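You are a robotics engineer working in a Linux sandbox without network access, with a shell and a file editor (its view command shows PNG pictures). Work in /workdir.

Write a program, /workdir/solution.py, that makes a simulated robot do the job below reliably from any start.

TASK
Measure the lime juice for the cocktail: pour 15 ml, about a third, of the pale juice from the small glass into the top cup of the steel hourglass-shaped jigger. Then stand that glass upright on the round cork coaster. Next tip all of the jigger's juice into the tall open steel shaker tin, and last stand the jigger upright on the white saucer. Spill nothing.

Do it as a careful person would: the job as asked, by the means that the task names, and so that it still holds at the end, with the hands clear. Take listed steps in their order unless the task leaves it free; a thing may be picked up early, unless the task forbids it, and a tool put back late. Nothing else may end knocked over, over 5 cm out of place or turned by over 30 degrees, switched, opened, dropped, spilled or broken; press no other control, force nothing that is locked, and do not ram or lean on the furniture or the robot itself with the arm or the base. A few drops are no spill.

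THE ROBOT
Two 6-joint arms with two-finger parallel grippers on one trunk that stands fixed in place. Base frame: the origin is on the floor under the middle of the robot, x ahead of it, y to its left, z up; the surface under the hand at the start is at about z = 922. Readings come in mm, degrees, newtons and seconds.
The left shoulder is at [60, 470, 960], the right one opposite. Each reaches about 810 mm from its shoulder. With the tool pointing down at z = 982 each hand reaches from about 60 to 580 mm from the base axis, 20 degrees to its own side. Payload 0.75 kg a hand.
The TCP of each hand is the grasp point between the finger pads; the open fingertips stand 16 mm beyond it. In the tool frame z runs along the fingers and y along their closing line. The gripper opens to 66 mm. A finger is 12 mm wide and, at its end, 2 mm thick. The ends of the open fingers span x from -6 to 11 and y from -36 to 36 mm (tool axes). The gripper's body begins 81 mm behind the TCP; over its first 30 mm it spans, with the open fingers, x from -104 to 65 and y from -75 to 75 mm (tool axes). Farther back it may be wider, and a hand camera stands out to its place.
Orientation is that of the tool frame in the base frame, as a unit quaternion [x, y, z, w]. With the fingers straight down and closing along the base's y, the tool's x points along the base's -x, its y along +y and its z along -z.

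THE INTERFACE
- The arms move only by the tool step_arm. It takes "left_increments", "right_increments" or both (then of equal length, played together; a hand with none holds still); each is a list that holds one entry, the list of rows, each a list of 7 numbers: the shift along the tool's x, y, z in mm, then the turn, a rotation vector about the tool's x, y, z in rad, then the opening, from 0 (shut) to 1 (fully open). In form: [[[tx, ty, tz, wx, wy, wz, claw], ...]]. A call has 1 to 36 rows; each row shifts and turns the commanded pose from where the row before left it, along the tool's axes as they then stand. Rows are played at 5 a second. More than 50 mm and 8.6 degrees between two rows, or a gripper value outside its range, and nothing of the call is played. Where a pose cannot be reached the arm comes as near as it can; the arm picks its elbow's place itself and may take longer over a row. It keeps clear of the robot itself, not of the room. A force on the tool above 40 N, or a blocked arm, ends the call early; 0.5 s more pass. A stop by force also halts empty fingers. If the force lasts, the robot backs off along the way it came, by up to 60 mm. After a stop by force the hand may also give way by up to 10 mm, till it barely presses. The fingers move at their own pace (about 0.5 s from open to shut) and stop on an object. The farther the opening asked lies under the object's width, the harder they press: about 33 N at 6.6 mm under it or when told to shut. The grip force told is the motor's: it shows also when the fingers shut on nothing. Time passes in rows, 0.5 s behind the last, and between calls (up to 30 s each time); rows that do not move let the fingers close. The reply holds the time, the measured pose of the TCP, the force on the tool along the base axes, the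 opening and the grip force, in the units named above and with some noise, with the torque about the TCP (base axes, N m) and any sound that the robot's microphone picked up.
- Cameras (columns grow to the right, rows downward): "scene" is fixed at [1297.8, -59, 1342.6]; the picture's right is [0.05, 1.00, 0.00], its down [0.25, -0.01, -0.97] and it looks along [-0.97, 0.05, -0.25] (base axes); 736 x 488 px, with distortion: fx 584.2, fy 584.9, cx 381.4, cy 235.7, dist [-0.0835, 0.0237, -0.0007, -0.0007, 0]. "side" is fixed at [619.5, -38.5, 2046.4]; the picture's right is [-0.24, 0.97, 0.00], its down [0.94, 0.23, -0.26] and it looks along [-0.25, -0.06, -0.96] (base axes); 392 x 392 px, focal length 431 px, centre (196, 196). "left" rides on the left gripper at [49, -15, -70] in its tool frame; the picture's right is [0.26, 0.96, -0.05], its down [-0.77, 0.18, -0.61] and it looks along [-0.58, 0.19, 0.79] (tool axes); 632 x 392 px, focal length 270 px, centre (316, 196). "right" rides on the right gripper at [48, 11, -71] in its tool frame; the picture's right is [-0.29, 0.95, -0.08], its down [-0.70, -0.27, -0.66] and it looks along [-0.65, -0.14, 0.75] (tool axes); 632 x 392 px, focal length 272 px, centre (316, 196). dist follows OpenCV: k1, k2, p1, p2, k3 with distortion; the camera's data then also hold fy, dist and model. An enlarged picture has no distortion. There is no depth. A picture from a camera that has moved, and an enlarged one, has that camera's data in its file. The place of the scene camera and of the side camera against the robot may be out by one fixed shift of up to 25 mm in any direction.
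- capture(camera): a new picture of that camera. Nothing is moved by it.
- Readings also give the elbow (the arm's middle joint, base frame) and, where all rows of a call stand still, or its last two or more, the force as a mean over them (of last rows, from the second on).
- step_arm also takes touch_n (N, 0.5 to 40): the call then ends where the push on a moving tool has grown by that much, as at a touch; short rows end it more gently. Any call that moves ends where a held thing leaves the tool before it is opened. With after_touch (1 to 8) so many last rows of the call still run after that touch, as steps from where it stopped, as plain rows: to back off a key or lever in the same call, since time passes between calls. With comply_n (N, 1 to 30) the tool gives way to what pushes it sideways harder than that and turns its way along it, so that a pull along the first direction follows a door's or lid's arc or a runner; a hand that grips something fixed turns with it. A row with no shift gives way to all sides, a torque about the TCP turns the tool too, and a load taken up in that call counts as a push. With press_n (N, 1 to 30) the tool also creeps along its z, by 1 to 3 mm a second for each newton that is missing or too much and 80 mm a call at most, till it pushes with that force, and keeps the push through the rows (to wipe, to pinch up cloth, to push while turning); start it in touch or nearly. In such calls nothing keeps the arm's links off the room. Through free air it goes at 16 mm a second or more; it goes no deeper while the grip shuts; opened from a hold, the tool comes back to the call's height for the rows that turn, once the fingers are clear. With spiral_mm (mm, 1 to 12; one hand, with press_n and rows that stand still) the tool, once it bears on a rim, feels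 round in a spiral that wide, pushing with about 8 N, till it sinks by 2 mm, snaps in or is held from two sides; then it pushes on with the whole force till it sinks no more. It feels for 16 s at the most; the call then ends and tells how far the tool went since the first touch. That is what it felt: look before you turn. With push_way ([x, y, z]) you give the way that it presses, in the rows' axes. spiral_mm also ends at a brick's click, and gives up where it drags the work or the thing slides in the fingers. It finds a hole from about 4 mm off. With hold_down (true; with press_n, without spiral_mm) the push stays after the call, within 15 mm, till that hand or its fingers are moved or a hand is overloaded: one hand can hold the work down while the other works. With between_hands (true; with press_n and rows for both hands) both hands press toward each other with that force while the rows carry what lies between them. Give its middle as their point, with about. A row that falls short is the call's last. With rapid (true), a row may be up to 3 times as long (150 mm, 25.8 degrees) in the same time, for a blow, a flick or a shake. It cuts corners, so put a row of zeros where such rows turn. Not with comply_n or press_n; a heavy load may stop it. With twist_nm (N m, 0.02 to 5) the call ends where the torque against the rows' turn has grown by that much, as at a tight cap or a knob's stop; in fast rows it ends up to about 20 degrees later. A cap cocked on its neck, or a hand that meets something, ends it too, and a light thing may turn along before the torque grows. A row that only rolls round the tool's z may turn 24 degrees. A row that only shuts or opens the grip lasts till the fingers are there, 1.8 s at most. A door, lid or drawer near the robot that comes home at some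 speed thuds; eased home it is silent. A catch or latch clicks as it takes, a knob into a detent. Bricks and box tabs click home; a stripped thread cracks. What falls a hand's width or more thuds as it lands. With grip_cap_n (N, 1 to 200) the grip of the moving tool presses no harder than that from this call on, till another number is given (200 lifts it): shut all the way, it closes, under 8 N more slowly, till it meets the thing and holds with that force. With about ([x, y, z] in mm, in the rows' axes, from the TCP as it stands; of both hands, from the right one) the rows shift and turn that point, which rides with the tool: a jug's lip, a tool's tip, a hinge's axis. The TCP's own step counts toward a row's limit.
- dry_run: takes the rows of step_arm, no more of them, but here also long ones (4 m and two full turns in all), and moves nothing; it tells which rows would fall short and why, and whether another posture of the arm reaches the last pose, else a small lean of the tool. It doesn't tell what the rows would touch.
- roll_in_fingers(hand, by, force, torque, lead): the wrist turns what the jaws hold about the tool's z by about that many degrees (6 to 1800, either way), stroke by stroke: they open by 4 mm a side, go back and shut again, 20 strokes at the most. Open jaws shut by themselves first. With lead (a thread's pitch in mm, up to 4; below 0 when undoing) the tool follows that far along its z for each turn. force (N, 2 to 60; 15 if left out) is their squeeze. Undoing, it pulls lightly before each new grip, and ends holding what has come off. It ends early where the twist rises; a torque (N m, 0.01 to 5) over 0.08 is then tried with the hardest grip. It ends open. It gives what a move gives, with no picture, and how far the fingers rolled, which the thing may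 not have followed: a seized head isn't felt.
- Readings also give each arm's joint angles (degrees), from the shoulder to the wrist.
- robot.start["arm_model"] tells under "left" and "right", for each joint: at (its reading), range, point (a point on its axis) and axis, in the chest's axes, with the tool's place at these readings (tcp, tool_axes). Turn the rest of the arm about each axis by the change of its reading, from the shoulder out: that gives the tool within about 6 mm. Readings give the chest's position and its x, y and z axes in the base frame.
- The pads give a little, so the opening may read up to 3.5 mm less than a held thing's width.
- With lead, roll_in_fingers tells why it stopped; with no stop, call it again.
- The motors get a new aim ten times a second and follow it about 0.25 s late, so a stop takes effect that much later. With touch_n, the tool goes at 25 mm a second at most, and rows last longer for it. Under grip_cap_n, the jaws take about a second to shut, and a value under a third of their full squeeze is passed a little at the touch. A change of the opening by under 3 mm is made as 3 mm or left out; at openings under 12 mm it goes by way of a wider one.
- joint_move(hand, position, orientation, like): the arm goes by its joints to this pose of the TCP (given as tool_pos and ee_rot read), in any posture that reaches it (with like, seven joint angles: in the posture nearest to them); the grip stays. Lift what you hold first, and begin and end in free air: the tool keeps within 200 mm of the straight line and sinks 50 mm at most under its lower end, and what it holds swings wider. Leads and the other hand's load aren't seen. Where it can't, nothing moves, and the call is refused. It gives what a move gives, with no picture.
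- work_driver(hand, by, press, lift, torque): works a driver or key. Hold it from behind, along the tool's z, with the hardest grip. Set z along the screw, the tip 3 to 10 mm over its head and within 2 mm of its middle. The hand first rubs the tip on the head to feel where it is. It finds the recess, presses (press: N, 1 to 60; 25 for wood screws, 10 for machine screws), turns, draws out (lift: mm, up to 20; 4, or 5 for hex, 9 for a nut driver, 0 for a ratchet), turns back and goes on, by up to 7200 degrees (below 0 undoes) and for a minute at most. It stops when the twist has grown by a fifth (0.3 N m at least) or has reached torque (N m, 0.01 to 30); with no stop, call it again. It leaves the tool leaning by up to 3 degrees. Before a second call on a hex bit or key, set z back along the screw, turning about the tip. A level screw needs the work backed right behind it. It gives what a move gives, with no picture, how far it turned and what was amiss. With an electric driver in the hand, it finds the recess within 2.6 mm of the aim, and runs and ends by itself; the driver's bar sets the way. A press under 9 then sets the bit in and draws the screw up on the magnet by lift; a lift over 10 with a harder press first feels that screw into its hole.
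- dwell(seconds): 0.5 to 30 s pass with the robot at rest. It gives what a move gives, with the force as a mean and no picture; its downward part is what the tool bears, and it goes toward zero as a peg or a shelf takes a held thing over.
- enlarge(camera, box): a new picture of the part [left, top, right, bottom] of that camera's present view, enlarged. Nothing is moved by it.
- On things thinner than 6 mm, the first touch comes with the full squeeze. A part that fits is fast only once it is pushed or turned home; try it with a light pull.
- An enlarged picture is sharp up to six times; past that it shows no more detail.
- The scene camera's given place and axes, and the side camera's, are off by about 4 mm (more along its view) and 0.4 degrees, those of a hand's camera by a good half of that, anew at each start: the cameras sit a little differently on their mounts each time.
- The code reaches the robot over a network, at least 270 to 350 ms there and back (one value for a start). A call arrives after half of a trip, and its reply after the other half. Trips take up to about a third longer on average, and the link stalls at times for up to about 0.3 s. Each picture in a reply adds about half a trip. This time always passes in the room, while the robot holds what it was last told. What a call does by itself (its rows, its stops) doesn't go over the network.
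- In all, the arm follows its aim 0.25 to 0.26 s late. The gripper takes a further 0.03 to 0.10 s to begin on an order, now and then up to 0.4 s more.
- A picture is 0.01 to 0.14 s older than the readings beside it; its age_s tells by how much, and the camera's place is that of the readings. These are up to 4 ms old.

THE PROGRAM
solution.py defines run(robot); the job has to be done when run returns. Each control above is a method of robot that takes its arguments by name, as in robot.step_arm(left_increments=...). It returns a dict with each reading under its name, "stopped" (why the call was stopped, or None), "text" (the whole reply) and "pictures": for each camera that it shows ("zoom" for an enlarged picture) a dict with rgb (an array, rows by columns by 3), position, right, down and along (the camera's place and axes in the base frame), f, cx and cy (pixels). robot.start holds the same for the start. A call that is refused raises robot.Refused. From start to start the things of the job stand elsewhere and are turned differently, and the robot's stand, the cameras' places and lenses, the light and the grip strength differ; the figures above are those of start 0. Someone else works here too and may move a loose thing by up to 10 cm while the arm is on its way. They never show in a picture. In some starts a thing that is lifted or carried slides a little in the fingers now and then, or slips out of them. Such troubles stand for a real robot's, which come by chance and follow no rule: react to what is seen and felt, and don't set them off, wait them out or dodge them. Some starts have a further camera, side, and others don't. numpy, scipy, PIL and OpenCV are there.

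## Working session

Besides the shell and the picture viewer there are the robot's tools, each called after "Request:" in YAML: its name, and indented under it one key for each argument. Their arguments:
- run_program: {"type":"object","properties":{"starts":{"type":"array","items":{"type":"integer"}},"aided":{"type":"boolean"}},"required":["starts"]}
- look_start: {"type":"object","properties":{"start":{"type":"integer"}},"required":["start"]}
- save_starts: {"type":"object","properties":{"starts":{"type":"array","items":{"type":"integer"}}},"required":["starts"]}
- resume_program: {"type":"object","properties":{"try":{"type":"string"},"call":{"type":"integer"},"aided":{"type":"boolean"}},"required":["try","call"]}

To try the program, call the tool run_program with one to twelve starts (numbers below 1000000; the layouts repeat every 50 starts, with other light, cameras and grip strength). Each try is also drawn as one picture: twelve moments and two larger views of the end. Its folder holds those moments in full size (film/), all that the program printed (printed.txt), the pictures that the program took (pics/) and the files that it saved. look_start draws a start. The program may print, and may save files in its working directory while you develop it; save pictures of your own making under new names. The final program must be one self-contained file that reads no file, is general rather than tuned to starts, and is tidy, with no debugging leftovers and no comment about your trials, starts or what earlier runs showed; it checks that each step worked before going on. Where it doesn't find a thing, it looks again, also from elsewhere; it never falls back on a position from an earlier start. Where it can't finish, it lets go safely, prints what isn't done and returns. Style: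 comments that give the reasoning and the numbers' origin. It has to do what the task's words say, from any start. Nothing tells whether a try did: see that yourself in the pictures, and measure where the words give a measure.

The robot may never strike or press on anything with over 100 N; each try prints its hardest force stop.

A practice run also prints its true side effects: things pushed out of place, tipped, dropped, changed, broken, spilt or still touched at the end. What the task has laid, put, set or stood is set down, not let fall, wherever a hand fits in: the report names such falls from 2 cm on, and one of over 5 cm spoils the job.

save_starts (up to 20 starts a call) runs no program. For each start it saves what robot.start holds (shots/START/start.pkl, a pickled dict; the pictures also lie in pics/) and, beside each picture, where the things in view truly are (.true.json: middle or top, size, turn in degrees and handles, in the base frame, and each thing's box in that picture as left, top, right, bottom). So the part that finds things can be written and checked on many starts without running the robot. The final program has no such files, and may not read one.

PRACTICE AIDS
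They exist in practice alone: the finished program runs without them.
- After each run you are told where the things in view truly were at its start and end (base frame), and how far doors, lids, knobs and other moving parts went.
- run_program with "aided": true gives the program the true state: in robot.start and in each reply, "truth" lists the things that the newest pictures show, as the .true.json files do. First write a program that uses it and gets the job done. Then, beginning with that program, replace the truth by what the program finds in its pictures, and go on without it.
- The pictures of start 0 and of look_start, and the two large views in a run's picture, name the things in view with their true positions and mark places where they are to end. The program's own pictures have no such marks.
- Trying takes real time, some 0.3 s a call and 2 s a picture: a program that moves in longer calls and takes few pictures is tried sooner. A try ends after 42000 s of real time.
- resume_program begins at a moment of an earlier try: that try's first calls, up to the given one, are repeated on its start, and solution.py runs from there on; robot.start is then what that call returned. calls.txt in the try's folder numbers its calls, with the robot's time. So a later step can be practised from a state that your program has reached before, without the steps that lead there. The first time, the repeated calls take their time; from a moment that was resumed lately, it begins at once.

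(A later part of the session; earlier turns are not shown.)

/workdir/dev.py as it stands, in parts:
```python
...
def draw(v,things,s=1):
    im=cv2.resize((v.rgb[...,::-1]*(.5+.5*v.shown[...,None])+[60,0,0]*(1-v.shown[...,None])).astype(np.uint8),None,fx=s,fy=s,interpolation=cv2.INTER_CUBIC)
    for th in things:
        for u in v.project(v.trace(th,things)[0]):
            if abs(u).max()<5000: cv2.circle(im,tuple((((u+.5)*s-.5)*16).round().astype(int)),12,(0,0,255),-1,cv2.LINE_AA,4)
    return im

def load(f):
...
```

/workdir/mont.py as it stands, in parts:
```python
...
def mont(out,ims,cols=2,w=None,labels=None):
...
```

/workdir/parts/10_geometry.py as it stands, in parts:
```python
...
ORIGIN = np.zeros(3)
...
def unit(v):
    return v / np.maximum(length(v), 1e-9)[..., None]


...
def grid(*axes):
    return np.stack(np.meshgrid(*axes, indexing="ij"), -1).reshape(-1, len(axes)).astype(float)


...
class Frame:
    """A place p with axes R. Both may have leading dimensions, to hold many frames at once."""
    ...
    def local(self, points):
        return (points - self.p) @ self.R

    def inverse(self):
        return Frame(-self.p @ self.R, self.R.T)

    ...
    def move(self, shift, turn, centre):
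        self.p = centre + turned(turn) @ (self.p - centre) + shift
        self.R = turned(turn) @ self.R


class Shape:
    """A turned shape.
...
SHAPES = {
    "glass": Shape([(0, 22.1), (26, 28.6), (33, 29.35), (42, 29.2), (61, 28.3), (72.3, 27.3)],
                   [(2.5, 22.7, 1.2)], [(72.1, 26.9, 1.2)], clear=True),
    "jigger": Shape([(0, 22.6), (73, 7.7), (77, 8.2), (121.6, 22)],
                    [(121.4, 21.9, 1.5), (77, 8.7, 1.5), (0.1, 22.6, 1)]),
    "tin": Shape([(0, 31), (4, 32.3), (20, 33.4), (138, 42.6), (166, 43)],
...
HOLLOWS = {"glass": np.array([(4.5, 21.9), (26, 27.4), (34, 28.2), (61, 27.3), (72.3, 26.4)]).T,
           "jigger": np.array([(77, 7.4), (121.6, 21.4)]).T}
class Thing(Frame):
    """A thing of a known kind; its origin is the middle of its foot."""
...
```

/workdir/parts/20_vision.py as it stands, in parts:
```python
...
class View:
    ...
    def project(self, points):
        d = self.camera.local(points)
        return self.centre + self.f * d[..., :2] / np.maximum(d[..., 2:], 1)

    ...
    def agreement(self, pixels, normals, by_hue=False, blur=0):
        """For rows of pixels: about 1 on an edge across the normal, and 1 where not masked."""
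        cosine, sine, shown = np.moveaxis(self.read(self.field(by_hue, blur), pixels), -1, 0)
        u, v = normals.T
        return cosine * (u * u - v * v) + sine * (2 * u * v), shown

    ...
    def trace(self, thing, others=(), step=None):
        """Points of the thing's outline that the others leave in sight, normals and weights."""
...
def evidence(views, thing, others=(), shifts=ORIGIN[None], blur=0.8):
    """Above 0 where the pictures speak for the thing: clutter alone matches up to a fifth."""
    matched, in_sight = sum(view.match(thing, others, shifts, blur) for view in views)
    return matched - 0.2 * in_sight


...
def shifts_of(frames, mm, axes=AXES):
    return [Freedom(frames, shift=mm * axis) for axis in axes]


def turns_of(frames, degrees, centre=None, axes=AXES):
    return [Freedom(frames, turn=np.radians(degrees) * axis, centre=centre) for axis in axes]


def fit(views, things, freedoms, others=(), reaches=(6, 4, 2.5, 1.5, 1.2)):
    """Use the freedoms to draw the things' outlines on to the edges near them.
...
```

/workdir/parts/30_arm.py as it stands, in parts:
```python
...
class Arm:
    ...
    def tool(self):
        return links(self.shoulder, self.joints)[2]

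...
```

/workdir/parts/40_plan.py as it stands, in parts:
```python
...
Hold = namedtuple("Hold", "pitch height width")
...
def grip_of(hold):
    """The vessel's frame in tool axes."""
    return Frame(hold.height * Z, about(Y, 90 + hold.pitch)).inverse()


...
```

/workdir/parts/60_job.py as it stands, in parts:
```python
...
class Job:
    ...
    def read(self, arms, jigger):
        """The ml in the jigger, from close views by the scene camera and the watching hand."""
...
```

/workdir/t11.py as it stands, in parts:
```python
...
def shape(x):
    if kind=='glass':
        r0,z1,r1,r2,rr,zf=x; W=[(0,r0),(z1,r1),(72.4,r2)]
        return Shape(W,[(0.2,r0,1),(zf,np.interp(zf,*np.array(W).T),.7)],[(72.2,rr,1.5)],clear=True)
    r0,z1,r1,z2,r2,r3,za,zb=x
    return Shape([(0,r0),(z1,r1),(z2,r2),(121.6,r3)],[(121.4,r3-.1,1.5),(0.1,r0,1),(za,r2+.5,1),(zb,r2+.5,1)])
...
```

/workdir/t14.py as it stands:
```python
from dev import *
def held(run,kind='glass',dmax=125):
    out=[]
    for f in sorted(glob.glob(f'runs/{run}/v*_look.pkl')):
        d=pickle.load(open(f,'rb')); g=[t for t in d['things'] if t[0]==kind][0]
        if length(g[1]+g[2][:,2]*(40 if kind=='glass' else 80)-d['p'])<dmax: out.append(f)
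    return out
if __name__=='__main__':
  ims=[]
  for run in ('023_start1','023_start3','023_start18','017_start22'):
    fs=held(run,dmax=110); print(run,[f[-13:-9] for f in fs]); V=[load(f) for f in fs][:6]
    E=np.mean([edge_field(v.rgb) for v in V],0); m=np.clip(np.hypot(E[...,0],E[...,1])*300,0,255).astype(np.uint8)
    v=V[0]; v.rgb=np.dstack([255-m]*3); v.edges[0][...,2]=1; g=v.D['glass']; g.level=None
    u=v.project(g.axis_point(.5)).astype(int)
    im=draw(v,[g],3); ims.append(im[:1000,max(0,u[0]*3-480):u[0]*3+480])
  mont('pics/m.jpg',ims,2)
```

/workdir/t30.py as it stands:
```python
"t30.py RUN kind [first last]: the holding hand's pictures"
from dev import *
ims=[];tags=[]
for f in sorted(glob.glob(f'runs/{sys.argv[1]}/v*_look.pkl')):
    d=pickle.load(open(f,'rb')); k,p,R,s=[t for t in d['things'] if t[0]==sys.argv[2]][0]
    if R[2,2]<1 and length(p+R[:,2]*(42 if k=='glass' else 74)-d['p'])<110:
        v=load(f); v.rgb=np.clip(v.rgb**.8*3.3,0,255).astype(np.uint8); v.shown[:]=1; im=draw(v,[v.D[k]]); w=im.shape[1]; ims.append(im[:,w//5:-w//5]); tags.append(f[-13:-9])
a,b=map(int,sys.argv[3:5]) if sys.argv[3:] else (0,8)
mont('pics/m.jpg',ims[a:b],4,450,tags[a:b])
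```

View /workdir/pics/m.jpg

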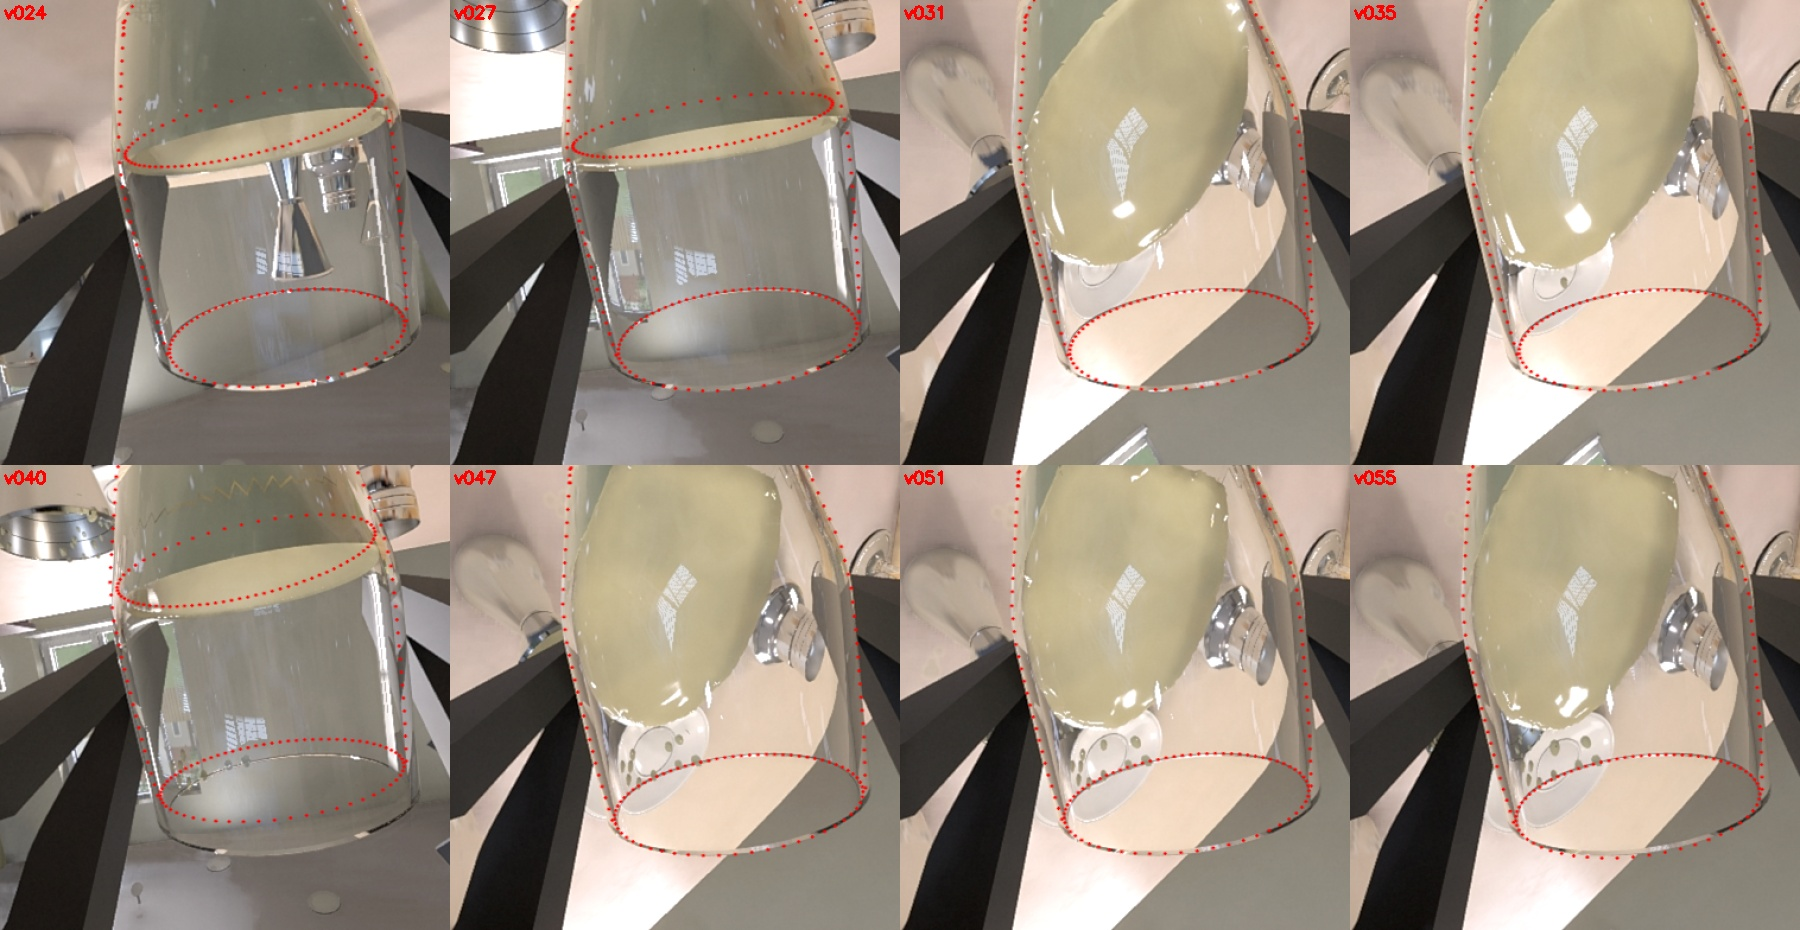

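```bash
cd /workdir && python3 t30.py 025_start51 glass; cat t22.py
```

```text
"replay the load tracking on saved looks"
from t14 import *
import re,dev
from types import SimpleNamespace as NS
dev.LOG=lambda *a: print(*[f"{x:.0f}" if isinstance(x,float) else x for x in a[2:]],end=' ')
for run in sys.argv[1:]:
  log=open(f'runs/{run}/log.txt').read()
  for kind in ('glass','jigger'):
    st=pickle.load(open(f'runs/{run}/ck_{kind}.pkl','rb')); a=[a for a in st['arms'].values() if a['load']][0]; mount=Frame(*a['mount'])
    h=re.findall(rf'leg {kind} .*pitch=(\d+), height=(\d+)',log)[0]; arm=NS(mount=mount,grip=grip_of(Hold(int(h[0]),int(h[1]),0))); print(run,kind,h)
    firsts=[int(n) for n in re.findall(r'v(\d+)_look',log)]; tt=dict((int(n),t) for n,t in re.findall(r'v(\d+)_look TILT (\d+)',log))
    for f in held(run,kind,110):
        n=int(f[-12:-9]); n0=max(k for k in firsts if k<=n); n1=min([k for k in firsts if k>n]+[n+1])
        if n0 not in tt: continue
        V=[load(f)]+[load(x) for k in range(n0,min(n1,n0+4)) if k!=n for x in glob.glob(f'runs/{run}/v{k:03d}_look.pkl')]; v=V[0]
        tool=v.camera@mount.inverse(); g=arm.load=v.D[kind]; O=[t for t in v.things if t is not g]
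        if kind=='glass':
            g.size=1; L=dev.LOG; dev.LOG=lambda*a:0
            if g.tilt<20: read_glass(V,g,O)
            dev.LOG=L
        g.place(tool@arm.grip); print(' ',n,end=' '); Counter.track_load(NS(standing=O),arm,V)
        fit(V,v.things,Doubt(4,.8,0,mount.local(-HAND*Z)).freedoms(v.camera,g)+in_fingers(g,tool),v.things); G=arm.grip=mount@v.camera.inverse()@g
        print('|',G.inverse().p,f'{np.degrees(np.arctan2(-G.R[2,2],-G.R[0,2])):.1f} tilt {g.tilt:.1f} true {tt[n0]}',g.level and round(g.level,1))
```

View /workdir/pics/m.jpg

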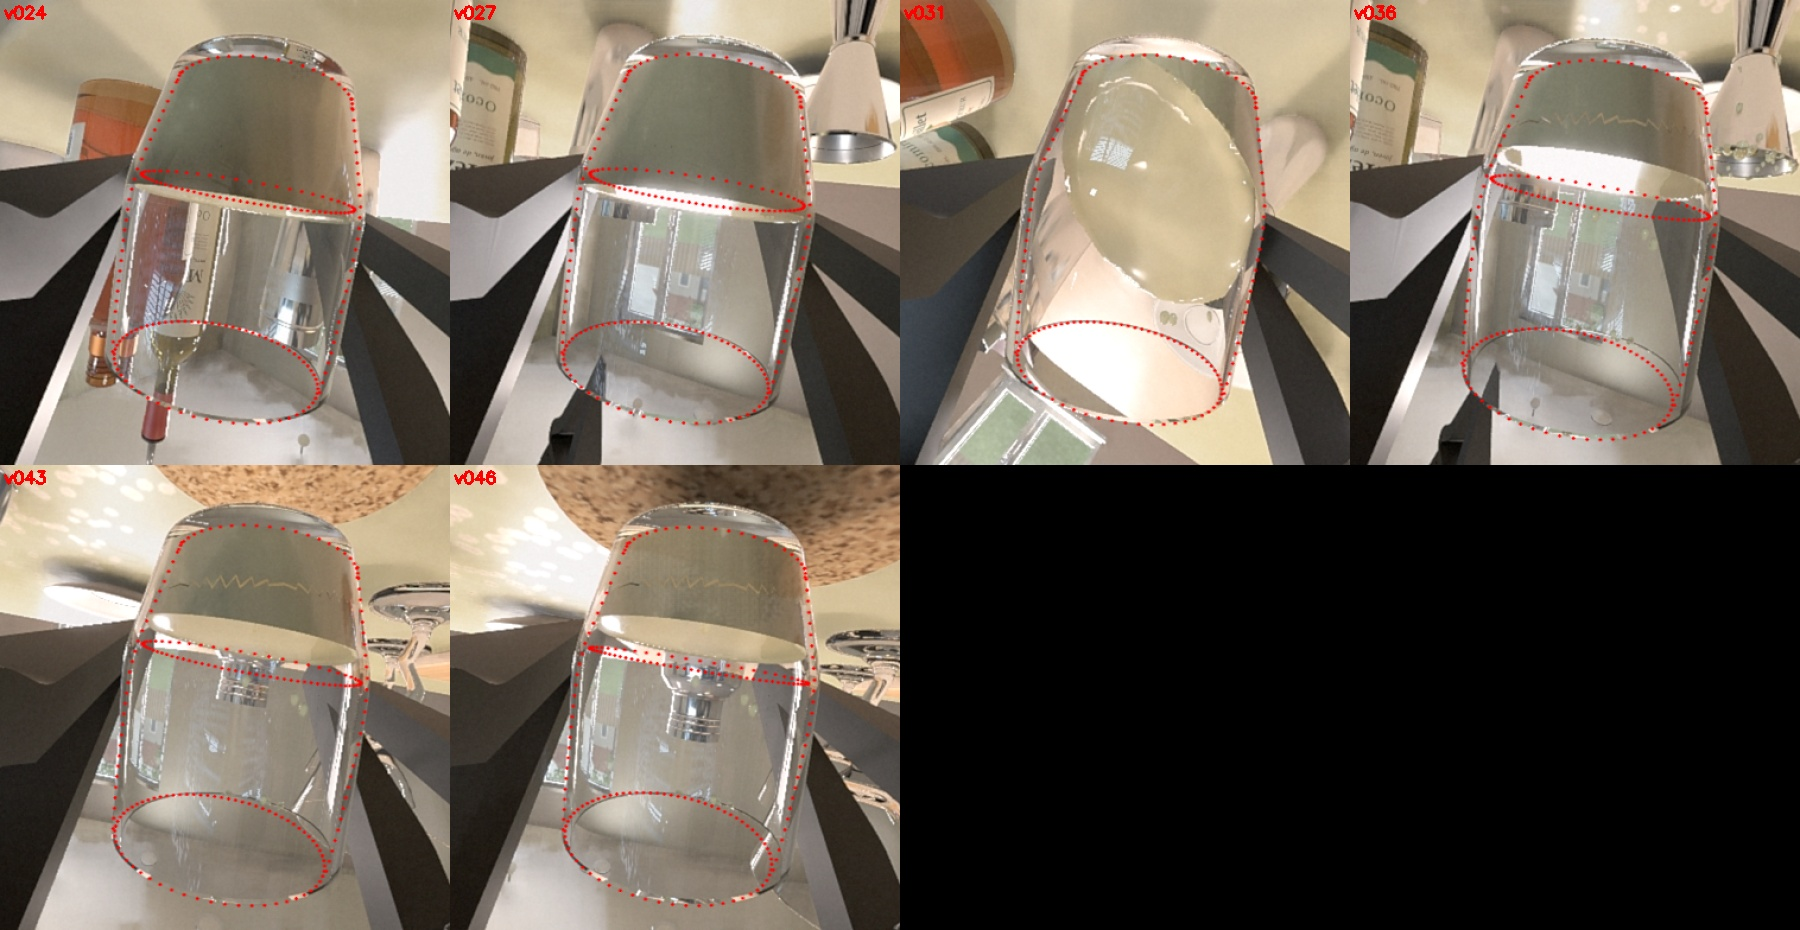

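```bash
cd /workdir && cat t14.py; cat > t31.py <<'EOF'
from t14 import *
import re
ims=[]
W=np.c_[SHAPES['glass'].z,SHAPES['glass'].r]
SHAPES['o']=Shape(W,[(0.1,22.1,1)],[(72.1,26.9,1.2)],clear=True)
SHAPES['i']=Shape(HOLLOWS['glass'].T,[(4.6,21.9,1)],clear=True)
for run in ['025_start51','025_start53','025_start68','033_start54','033_start55','033_start56']:
    log=open(f'runs/{run}/log.txt').read()
    st=pickle.load(open(f'runs/{run}/ck_glass.pkl','rb')); a=[a for a in st['arms'].values() if a['load']][0]; mount=Frame(*a['mount'])
    h=re.findall(rf'leg glass .*pitch=(\d+), height=(\d+)',log)[0]; v=load(held(run,'glass',110)[0]); F=v.camera@mount.inverse()@grip_of(Hold(int(h[0]),int(h[1]),0))
    o=Thing('o',F.p,F.R); v.rgb=np.clip(v.rgb**.8*3.3,0,255).astype(np.uint8); v.shown[:]=1
    fit([v],[o],shifts_of([o],2,v.camera.R.T[:2]),(),(5,3,2,1))
    im=draw(v,[o,Thing('i',o.p,o.R)]); w=im.shape[1]; ims.append(im[:,w//5:-w//5]); print((o.inverse()@v.camera@mount.inverse()).p)
mont('pics/m.jpg',ims,3,600)
EOF
python3 t31.py
```

```text
from dev import *
def held(run,kind='glass',dmax=125):
    out=[]
    for f in sorted(glob.glob(f'runs/{run}/v*_look.pkl')):
        d=pickle.load(open(f,'rb')); g=[t for t in d['things'] if t[0]==kind][0]
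        if length(g[1]+g[2][:,2]*(40 if kind=='glass' else 80)-d['p'])<dmax: out.append(f)
    return out
if __name__=='__main__':
  ims=[]
  for run in ('023_start1','023_start3','023_start18','017_start22'):
    fs=held(run,dmax=110); print(run,[f[-13:-9] for f in fs]); V=[load(f) for f in fs][:6]
    E=np.mean([edge_field(v.rgb) for v in V],0); m=np.clip(np.hypot(E[...,0],E[...,1])*300,0,255).astype(np.uint8)
    v=V[0]; v.rgb=np.dstack([255-m]*3); v.edges[0][...,2]=1; g=v.D['glass']; g.level=None
    u=v.project(g.axis_point(.5)).astype(int)
    im=draw(v,[g],3); ims.append(im[:1000,max(0,u[0]*3-480):u[0]*3+480])
  mont('pics/m.jpg',ims,2)
[ 0.9 -4.4 33.7]
[ 0.2 -1.2 33. ]
[ 0.3 -2.4 42.4]
[ 0.4  1.8 42.5]
[-0.4 -1.1 41.2]
[ 0.1  1.5 43.8]
```

View /workdir/pics/m.jpg

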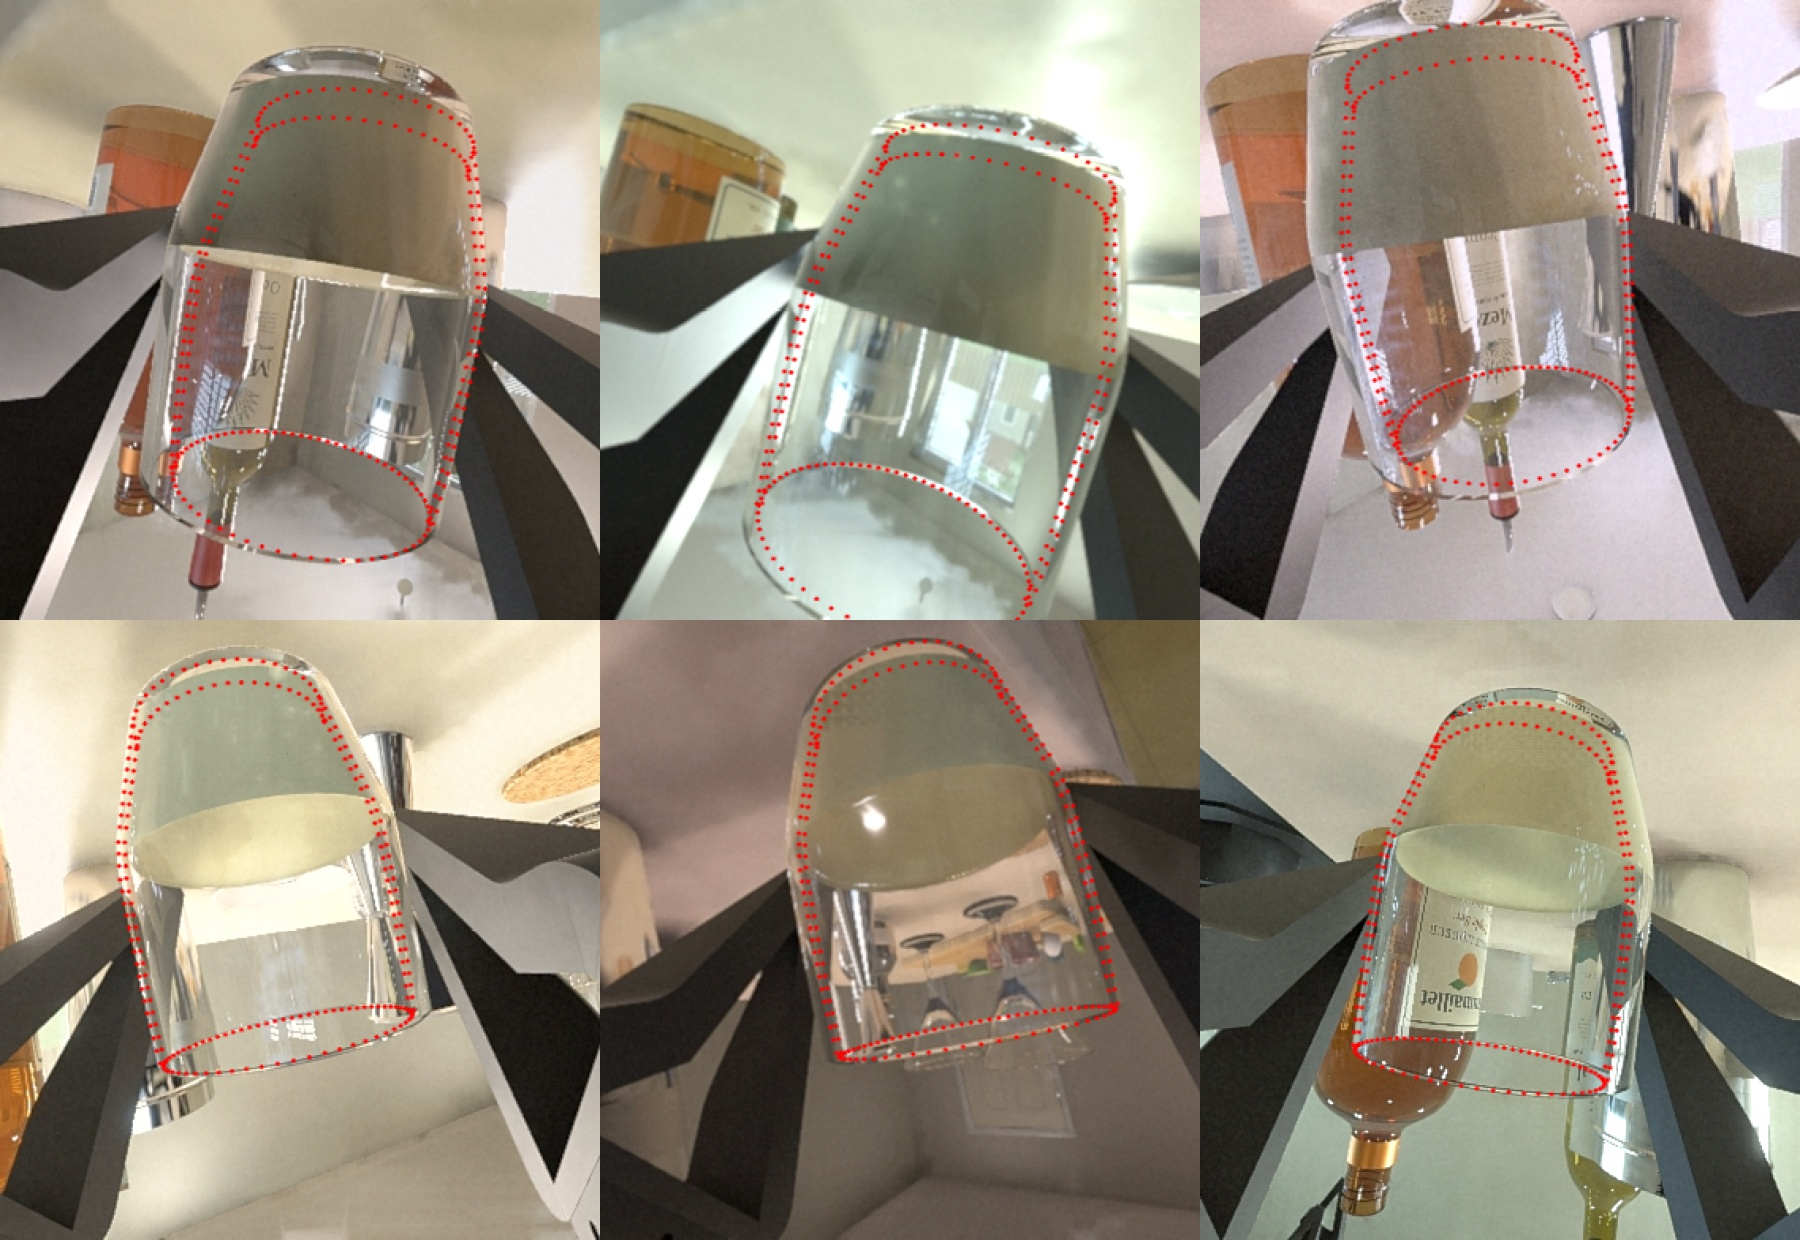

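```bash
cd /workdir && cat > t32.py <<'EOF'
from t14 import *
import re
ims=[]
W=np.c_[SHAPES['glass'].z,SHAPES['glass'].r]
SHAPES['o']=Shape(W,[(0.1,22.1,1),(4.5,23.1,1)],[(72.1,26.9,1.5)],clear=True)
for run in ['025_start51','025_start53','025_start68','033_start54','033_start55','033_start56']:
    log=open(f'runs/{run}/log.txt').read()
    st=pickle.load(open(f'runs/{run}/ck_glass.pkl','rb')); a=[a for a in st['arms'].values() if a['load']][0]; mount=Frame(*a['mount'])
    h=re.findall(rf'leg glass .*pitch=(\d+), height=(\d+)',log)[0]; v=load(held(run,'glass',110)[0]); tool=v.camera@mount.inverse(); F=tool@grip_of(Hold(int(h[0]),int(h[1]),0))
    S=grid(np.arange(-12,12.1,1),np.arange(-4,4.1,.5),np.arange(-14,6,1))@tool.R.T; R=[]
    for sw in range(-4,5,2):
        o=Thing('o',F.p,F.R); o.move(ORIGIN,np.radians(sw)*tool.R[:,1],tool.p); e=evidence([v],o,(),S,1.5); o.p=o.p+S[e.argmax()]
        fit([v],[o],shifts_of([o],1)+turns_of([o],1,tool.p),(),(2,1,.7,.5)); R.append((evidence([v],o)[0],sw,o))
    o=max(R)[2]; v.rgb=np.clip(v.rgb**.8*3.3,0,255).astype(np.uint8); v.shown[:]=1
    im=draw(v,[o]); w=im.shape[1]; ims.append(im[:,w//5:-w//5]); print((o.inverse()@tool).p,'tilt %.1f'%o.tilt,np.array([r[0] for r in R]),mount.p)
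mont('pics/m.jpg',ims,3,600)
EOF
python3 t32.py
```

```text
[ 5.6 -1.  36. ] tilt 2.2 [73.8 61.9 62.2 46.6 58.3] [ 44.5 -18.9 -72.1]
[ 4.  -0.4 34.2] tilt 2.6 [70.9 87.  96.8 96.7 97.6] [ 47.5 -17.2 -66.7]
[ 6.2  0.3 44.1] tilt 2.1 [44.5 43.4 35.3 56.2 41.8] [ 50.5  12.4 -71.6]
[ 1.9 -1.2 42.7] tilt 1.0 [36.4 75.9 76.6 55.7 70.9] [ 46.5  19.6 -75.1]
[ 1.1 -1.  40.9] tilt 1.9 [ 77.2 106.9 106.8  66.5  66.9] [ 49.4  10.2 -73.3]
[ 3.6  0.8 44.4] tilt 2.1 [42.4 67.2 68.2 57.2 57.5] [ 50.2 -14.3 -76.3]
```

View /workdir/pics/m.jpg

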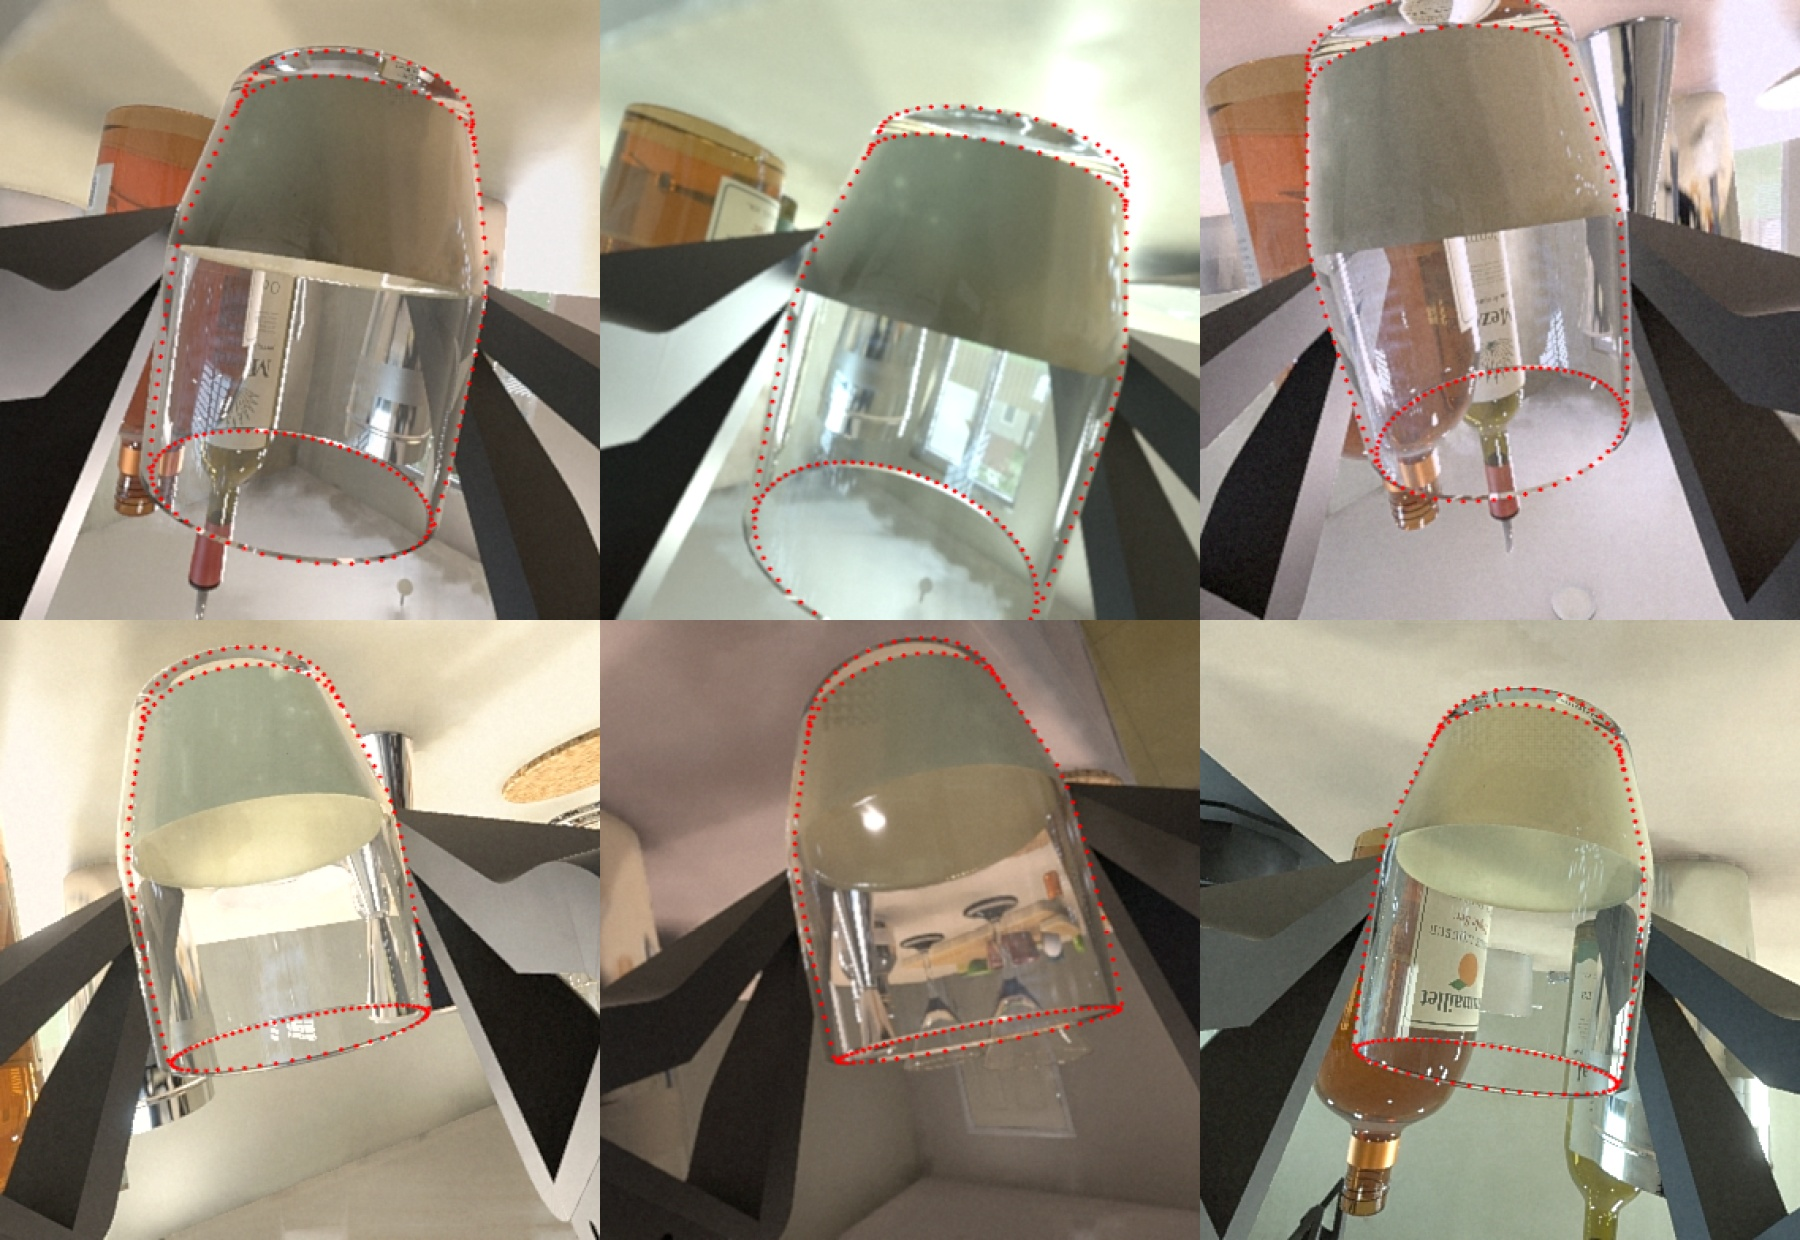

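```bash
cd /workdir && cat > t33.py <<'EOF'
"mean edge profile across the held glass's outline, after a fit"
from t14 import *
import re
W=np.array([(0, 22.1), (26, 28.6), (33, 29.35), (42, 29.2), (61, 28.3), (72.3, 27.3)])
def shape(W,r1,r2,rim): SHAPES['o']=Shape(W,[(*r1,1),(*r2,1)],[(*rim,1.5)],clear=True)
P=eval(sys.argv[1]); shape(W,*P); D=[]
for run in ['025_start51','025_start53','025_start68','033_start54','033_start55','033_start56','033_start57','023_start3','023_start18']:
    log=open(f'runs/{run}/log.txt').read()
    st=pickle.load(open(f'runs/{run}/ck_glass.pkl','rb')); a=[a for a in st['arms'].values() if a['load']][0]; mount=Frame(*a['mount'])
    h=re.findall(rf'leg glass .*pitch=(\d+), height=(\d+)',log)[0]; V=[load(f) for f in held(run,'glass',110)[:3]]
    for v in V: v.camera=mount
    F=grip_of(Hold(int(h[0]),int(h[1]),0)); S=grid(np.arange(-8,8.1,1),np.arange(-3,3.1,.5),np.arange(-14,4,1))
    o=Thing('o',F.p,F.R); e=evidence(V,o,(),S,1.5); o.p=o.p+S[e.argmax()]
    fit(V,[o],shifts_of([o],1)+turns_of([o],1,ORIGIN),(),(2,1,.7,.5))
    print(run,o.inverse().p,f'{np.degrees(np.arctan2(-o.R[2,2],-o.R[0,2]))-int(h[0]):.1f}',evidence(V,o)); D.append((V,o))
off=np.arange(-2.4,2.5,.4); print(' '*14,off)
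def prof(name,sel):
    acc=[]
    for V,o in D:
        for v in V:
            p,n,w=v.trace(o,(),1.5); l=o.local(p); eye=o.local(v.camera.p); k=sel(l[:,2],(unit(l[:,:2])@unit(eye[:2])))
            if not k.any(): continue
            p,n=p[k],n[k]; u=v.project(p); c=v.project(o(Z*(72 if 'rim' in name else 36))); n=n*np.sign(((u-c)*n).sum(1))[:,None]
            a,s=v.agreement(u+off[:,None,None]*n*(v.f/v.camera.local(p)[:,2:]),n); acc.append([a.sum(1),s.sum(1)])
    a,s=np.sum(acc,0); print(f'{name:14}',(100*a/s).round().astype(int))
for z0,z1 in((8,16),(16,25),(25,35),(35,50),(50,62),(62,71)): prof(f'wall {z0}-{z1}',lambda z,c:(z>z0)&(z<z1))
for nm,z in(('r1',P[0][0]),('r2',P[1][0]),('rim',P[2][0])):
    for s,a,b in(('near',.6,1),('side',-.6,.6),('far',-1,-.6))[:3 if nm=='rim' else 1]: prof(nm+' '+s,lambda zz,c:(abs(zz-z)<.01)&(c>a)&(c<=b))
EOF
python3 t33.py '[(1.5,22.5),(6,23.6),(72.1,26.9)]'
```

```text
025_start51 [ 6.8  0.2 36.6] 1.6 [271.1]
025_start53 [ 5.2 -0.1 34.4] 0.0 [194.2]
025_start68 [ 7.1 -0.2 45.2] -1.6 [169.6]
033_start54 [ 3.1  0.1 43. ] 0.6 [240.8]
033_start55 [ 2.6 -0.2 40.9] 0.8 [288.7]
033_start56 [ 5.1  0.2 44.5] 0.4 [278.8]
033_start57 [ 3.6  0.4 42. ] -1.6 [288.5]
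023_start3 [ 4.7 -0.3 43. ] 0.1 [296.7]
023_start18 [ 1.1  0.9 42.9] -0.1 [201.7]
               [-2.4 -2.  -1.6 -1.2 -0.8 -0.4 -0.   0.4  0.8  1.2  1.6  2.   2.4]
wall 8-16      [31 35 34 33 37 42 62 54 24  9  3  4  4]
wall 16-25     [31 34 31 28 36 41 60 52 20  7  3  1  3]
wall 25-35     [20 28 35 29 31 35 53 45 17  4  2  0  3]
wall 35-50     [                  54                   40                   75                   26 -9223372036854775808 -9223372036854775808 -9223372036854775808 -9223372036854775808 -9223372036854775808 -9223372036854775808
 -9223372036854775808 -9223372036854775808 -9223372036854775808]
wall 50-62     [                  38                   44                   45                   36                   25                   33                   70                   65                   20                    9
                   19                   14 -9223372036854775808]
wall 62-71     [30 37 46 39 28 40 44 41 34 28 20  7 -2]
r1 near        [26 24 25 26 26 41 63 31  6  1  1  2  0]
r2 near        [ 2  3  4  4  8 33 53 31 28 35 35 31 27]
rim near       [ 1 -1 -2  2 36 26 58 24  9  2 -2 -3 -4]
rim side       [ 1  1  3  9 13 25 38 23 21  9 -2 -6 -7]
rim far        [-3 -3  0  6 12 35 63 36 36 34  9 -2 -4]/workdir/t33.py:25: RuntimeWarning: invalid value encountered in divide
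  a,s=np.sum(acc,0); print(f'{name:14}',(100*a/s).round().astype(int))
/workdir/t33.py:25: RuntimeWarning: invalid value encountered in cast
  a,s=np.sum(acc,0); print(f'{name:14}',(100*a/s).round().astype(int))
```

```bash
cd /workdir && for d in runs/033* runs/025*; do echo $d; awk '/leg jigger/{f=1} f&&/TILT|grip|SLID|width /{print}' $d/log.txt | sed 's/  */ /g; s/^\[[0-9]*\] //; s/mine-true.*//; s/tilt.*//; s/v[0-9]*_look//' | tr '\n' ';'; echo; done
```

```text
runs/033_start54
width 17.50 16.89 slope 0.00;load 3 -3 [-2. -0. -2.] 58.76 SLID;grip [ 1.1 0.2 71.4] [ 0.4 -31.1] ; TILT 1 mine 2.1 ;grip [ 1.1 0.4 71.2] [ 0.3 -29.9] ; TILT 3 mine 2.0 ;grip [ 1.1 1.4 71.2] [ 0.7 -29.7] ; TILT 17 mine 17.8 ;grip [ 0.9 1.4 71. ] [ 0.9 -29.6] ; TILT 17 mine 18.2 ;
runs/033_start55

runs/033_start56
width 16.70 16.97 slope 0.00;load 3 6 [0. 0. 0.] 65.26 SLID;grip [ 0.3 -0.6 73.8] [ 0.1 -28.1] ;load 3 -3 [ 2. -0. -4.] 39.08 SLID;grip [ 5.1 -0.3 73. ] [ 0.1 -29.2] ; TILT 0 mine 0.4 ;grip [ 5. -0.2 72.7] [ 0. -28.6] ; TILT 17 mine 17.6 ;grip [ 5. -0.1 72.7] [ -0. -28.4] ; TILT 18 mine 17.9 ;
runs/033_start57
width 16.90 17.02 slope 0.00;grip [ 1.3 -0.6 73.2] [ -0.1 -17.9] ; TILT 0 mine 1.8 ;grip [ 1.5 -0.7 73.1] [ -0.1 -17.3] ; TILT 2 mine 1.3 ;grip [ 1.8 -0.4 72.9] [ -0.4 -16.9] ; TILT 19 mine 18.7 ;grip [ 2.4 -0.3 73.5] [ -0.8 -16.6] ; TILT 18 mine 18.4 ;
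runs/025_start51
width 17.00 16.88 slope 0.00;grip [ 0.2 0.1 74.3] [ 0.1 -28. ] ; TILT 0 mine 0.3 ;grip [ 0.4 0.2 74.2] [ 0.2 -28. ] ; TILT 1 mine 0.2 ;grip [ 0.3 1. 74.1] [ 0.4 -27.8] ; TILT 18 mine 17.6 ;grip [ 0.5 1.5 74.5] [ 0.3 -27.4] ; TILT 105 mine 105.2 ;grip [ 0.3 1.1 74.6] [ 0.2 -27.4] ; TILT 1 mine 0.4 ;grip [ 0.1 0.9 74.4] [ 0.2 -27.5] ; TILT 0 mine 0.4 ;TILT 1 mine 2.0 ;
runs/025_start53
width 15.80 16.98 slope 0.00;load 1 0 [ 4. 0. -6.] 40.66 SLID;grip [ 7.4 -0.6 75.2] [ -0.1 -16.1] ; TILT 1 mine 1.1 ;grip [ 6.4 -0. 76. ] [ 0.1 -15.9] ; TILT 3 mine 0.5 ;grip [ 6.4 -0.1 76.1] [ 0.1 -15.6] ; TILT 20 mine 18.9 ;load 3 4 [0. 0. 2.] 148.12 SLID;grip [ 4.8 0. 75.6] [ 0.1 -11.5] ; TILT 109 mine 106.3 ;load 3 12 [-6. 0. 6.] 211.90 SLID;grip [-1.1 0. 69.6] [0.2 0.6] ; TILT 13 mine 13.0 ;grip [-1.1 0.2 69.8] [0.2 0.7] ; TILT 1 mine 0.3 ;TILT 1 mine 1.3 ;
runs/025_start68
width 15.70 16.95 slope 0.00;grip [ 1.5 0.1 73.3] [ -0.1 -10. ] ; TILT 1 mine 0.3 ;grip [ 1.7 -0.5 73.4] [ -0.2 -10.1] ; TILT 1 mine 0.5 ;grip [ 1.5 0.2 73.4] [-0.4 -9.8] ; TILT 18 mine 18.3 ;grip [ 2.2 0.1 73.4] [-0.3 -9.8] ; TILT 104 mine 103.6 ;grip [ 2.5 -0.3 73.1] [-0.5 -9.9] ; TILT 0 mine 0.5 ;grip [ 2.6 -0.4 73.8] [ -0.7 -10. ] ; TILT 1 mine 1.1 ;TILT 0 mine 1.6 ;
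```

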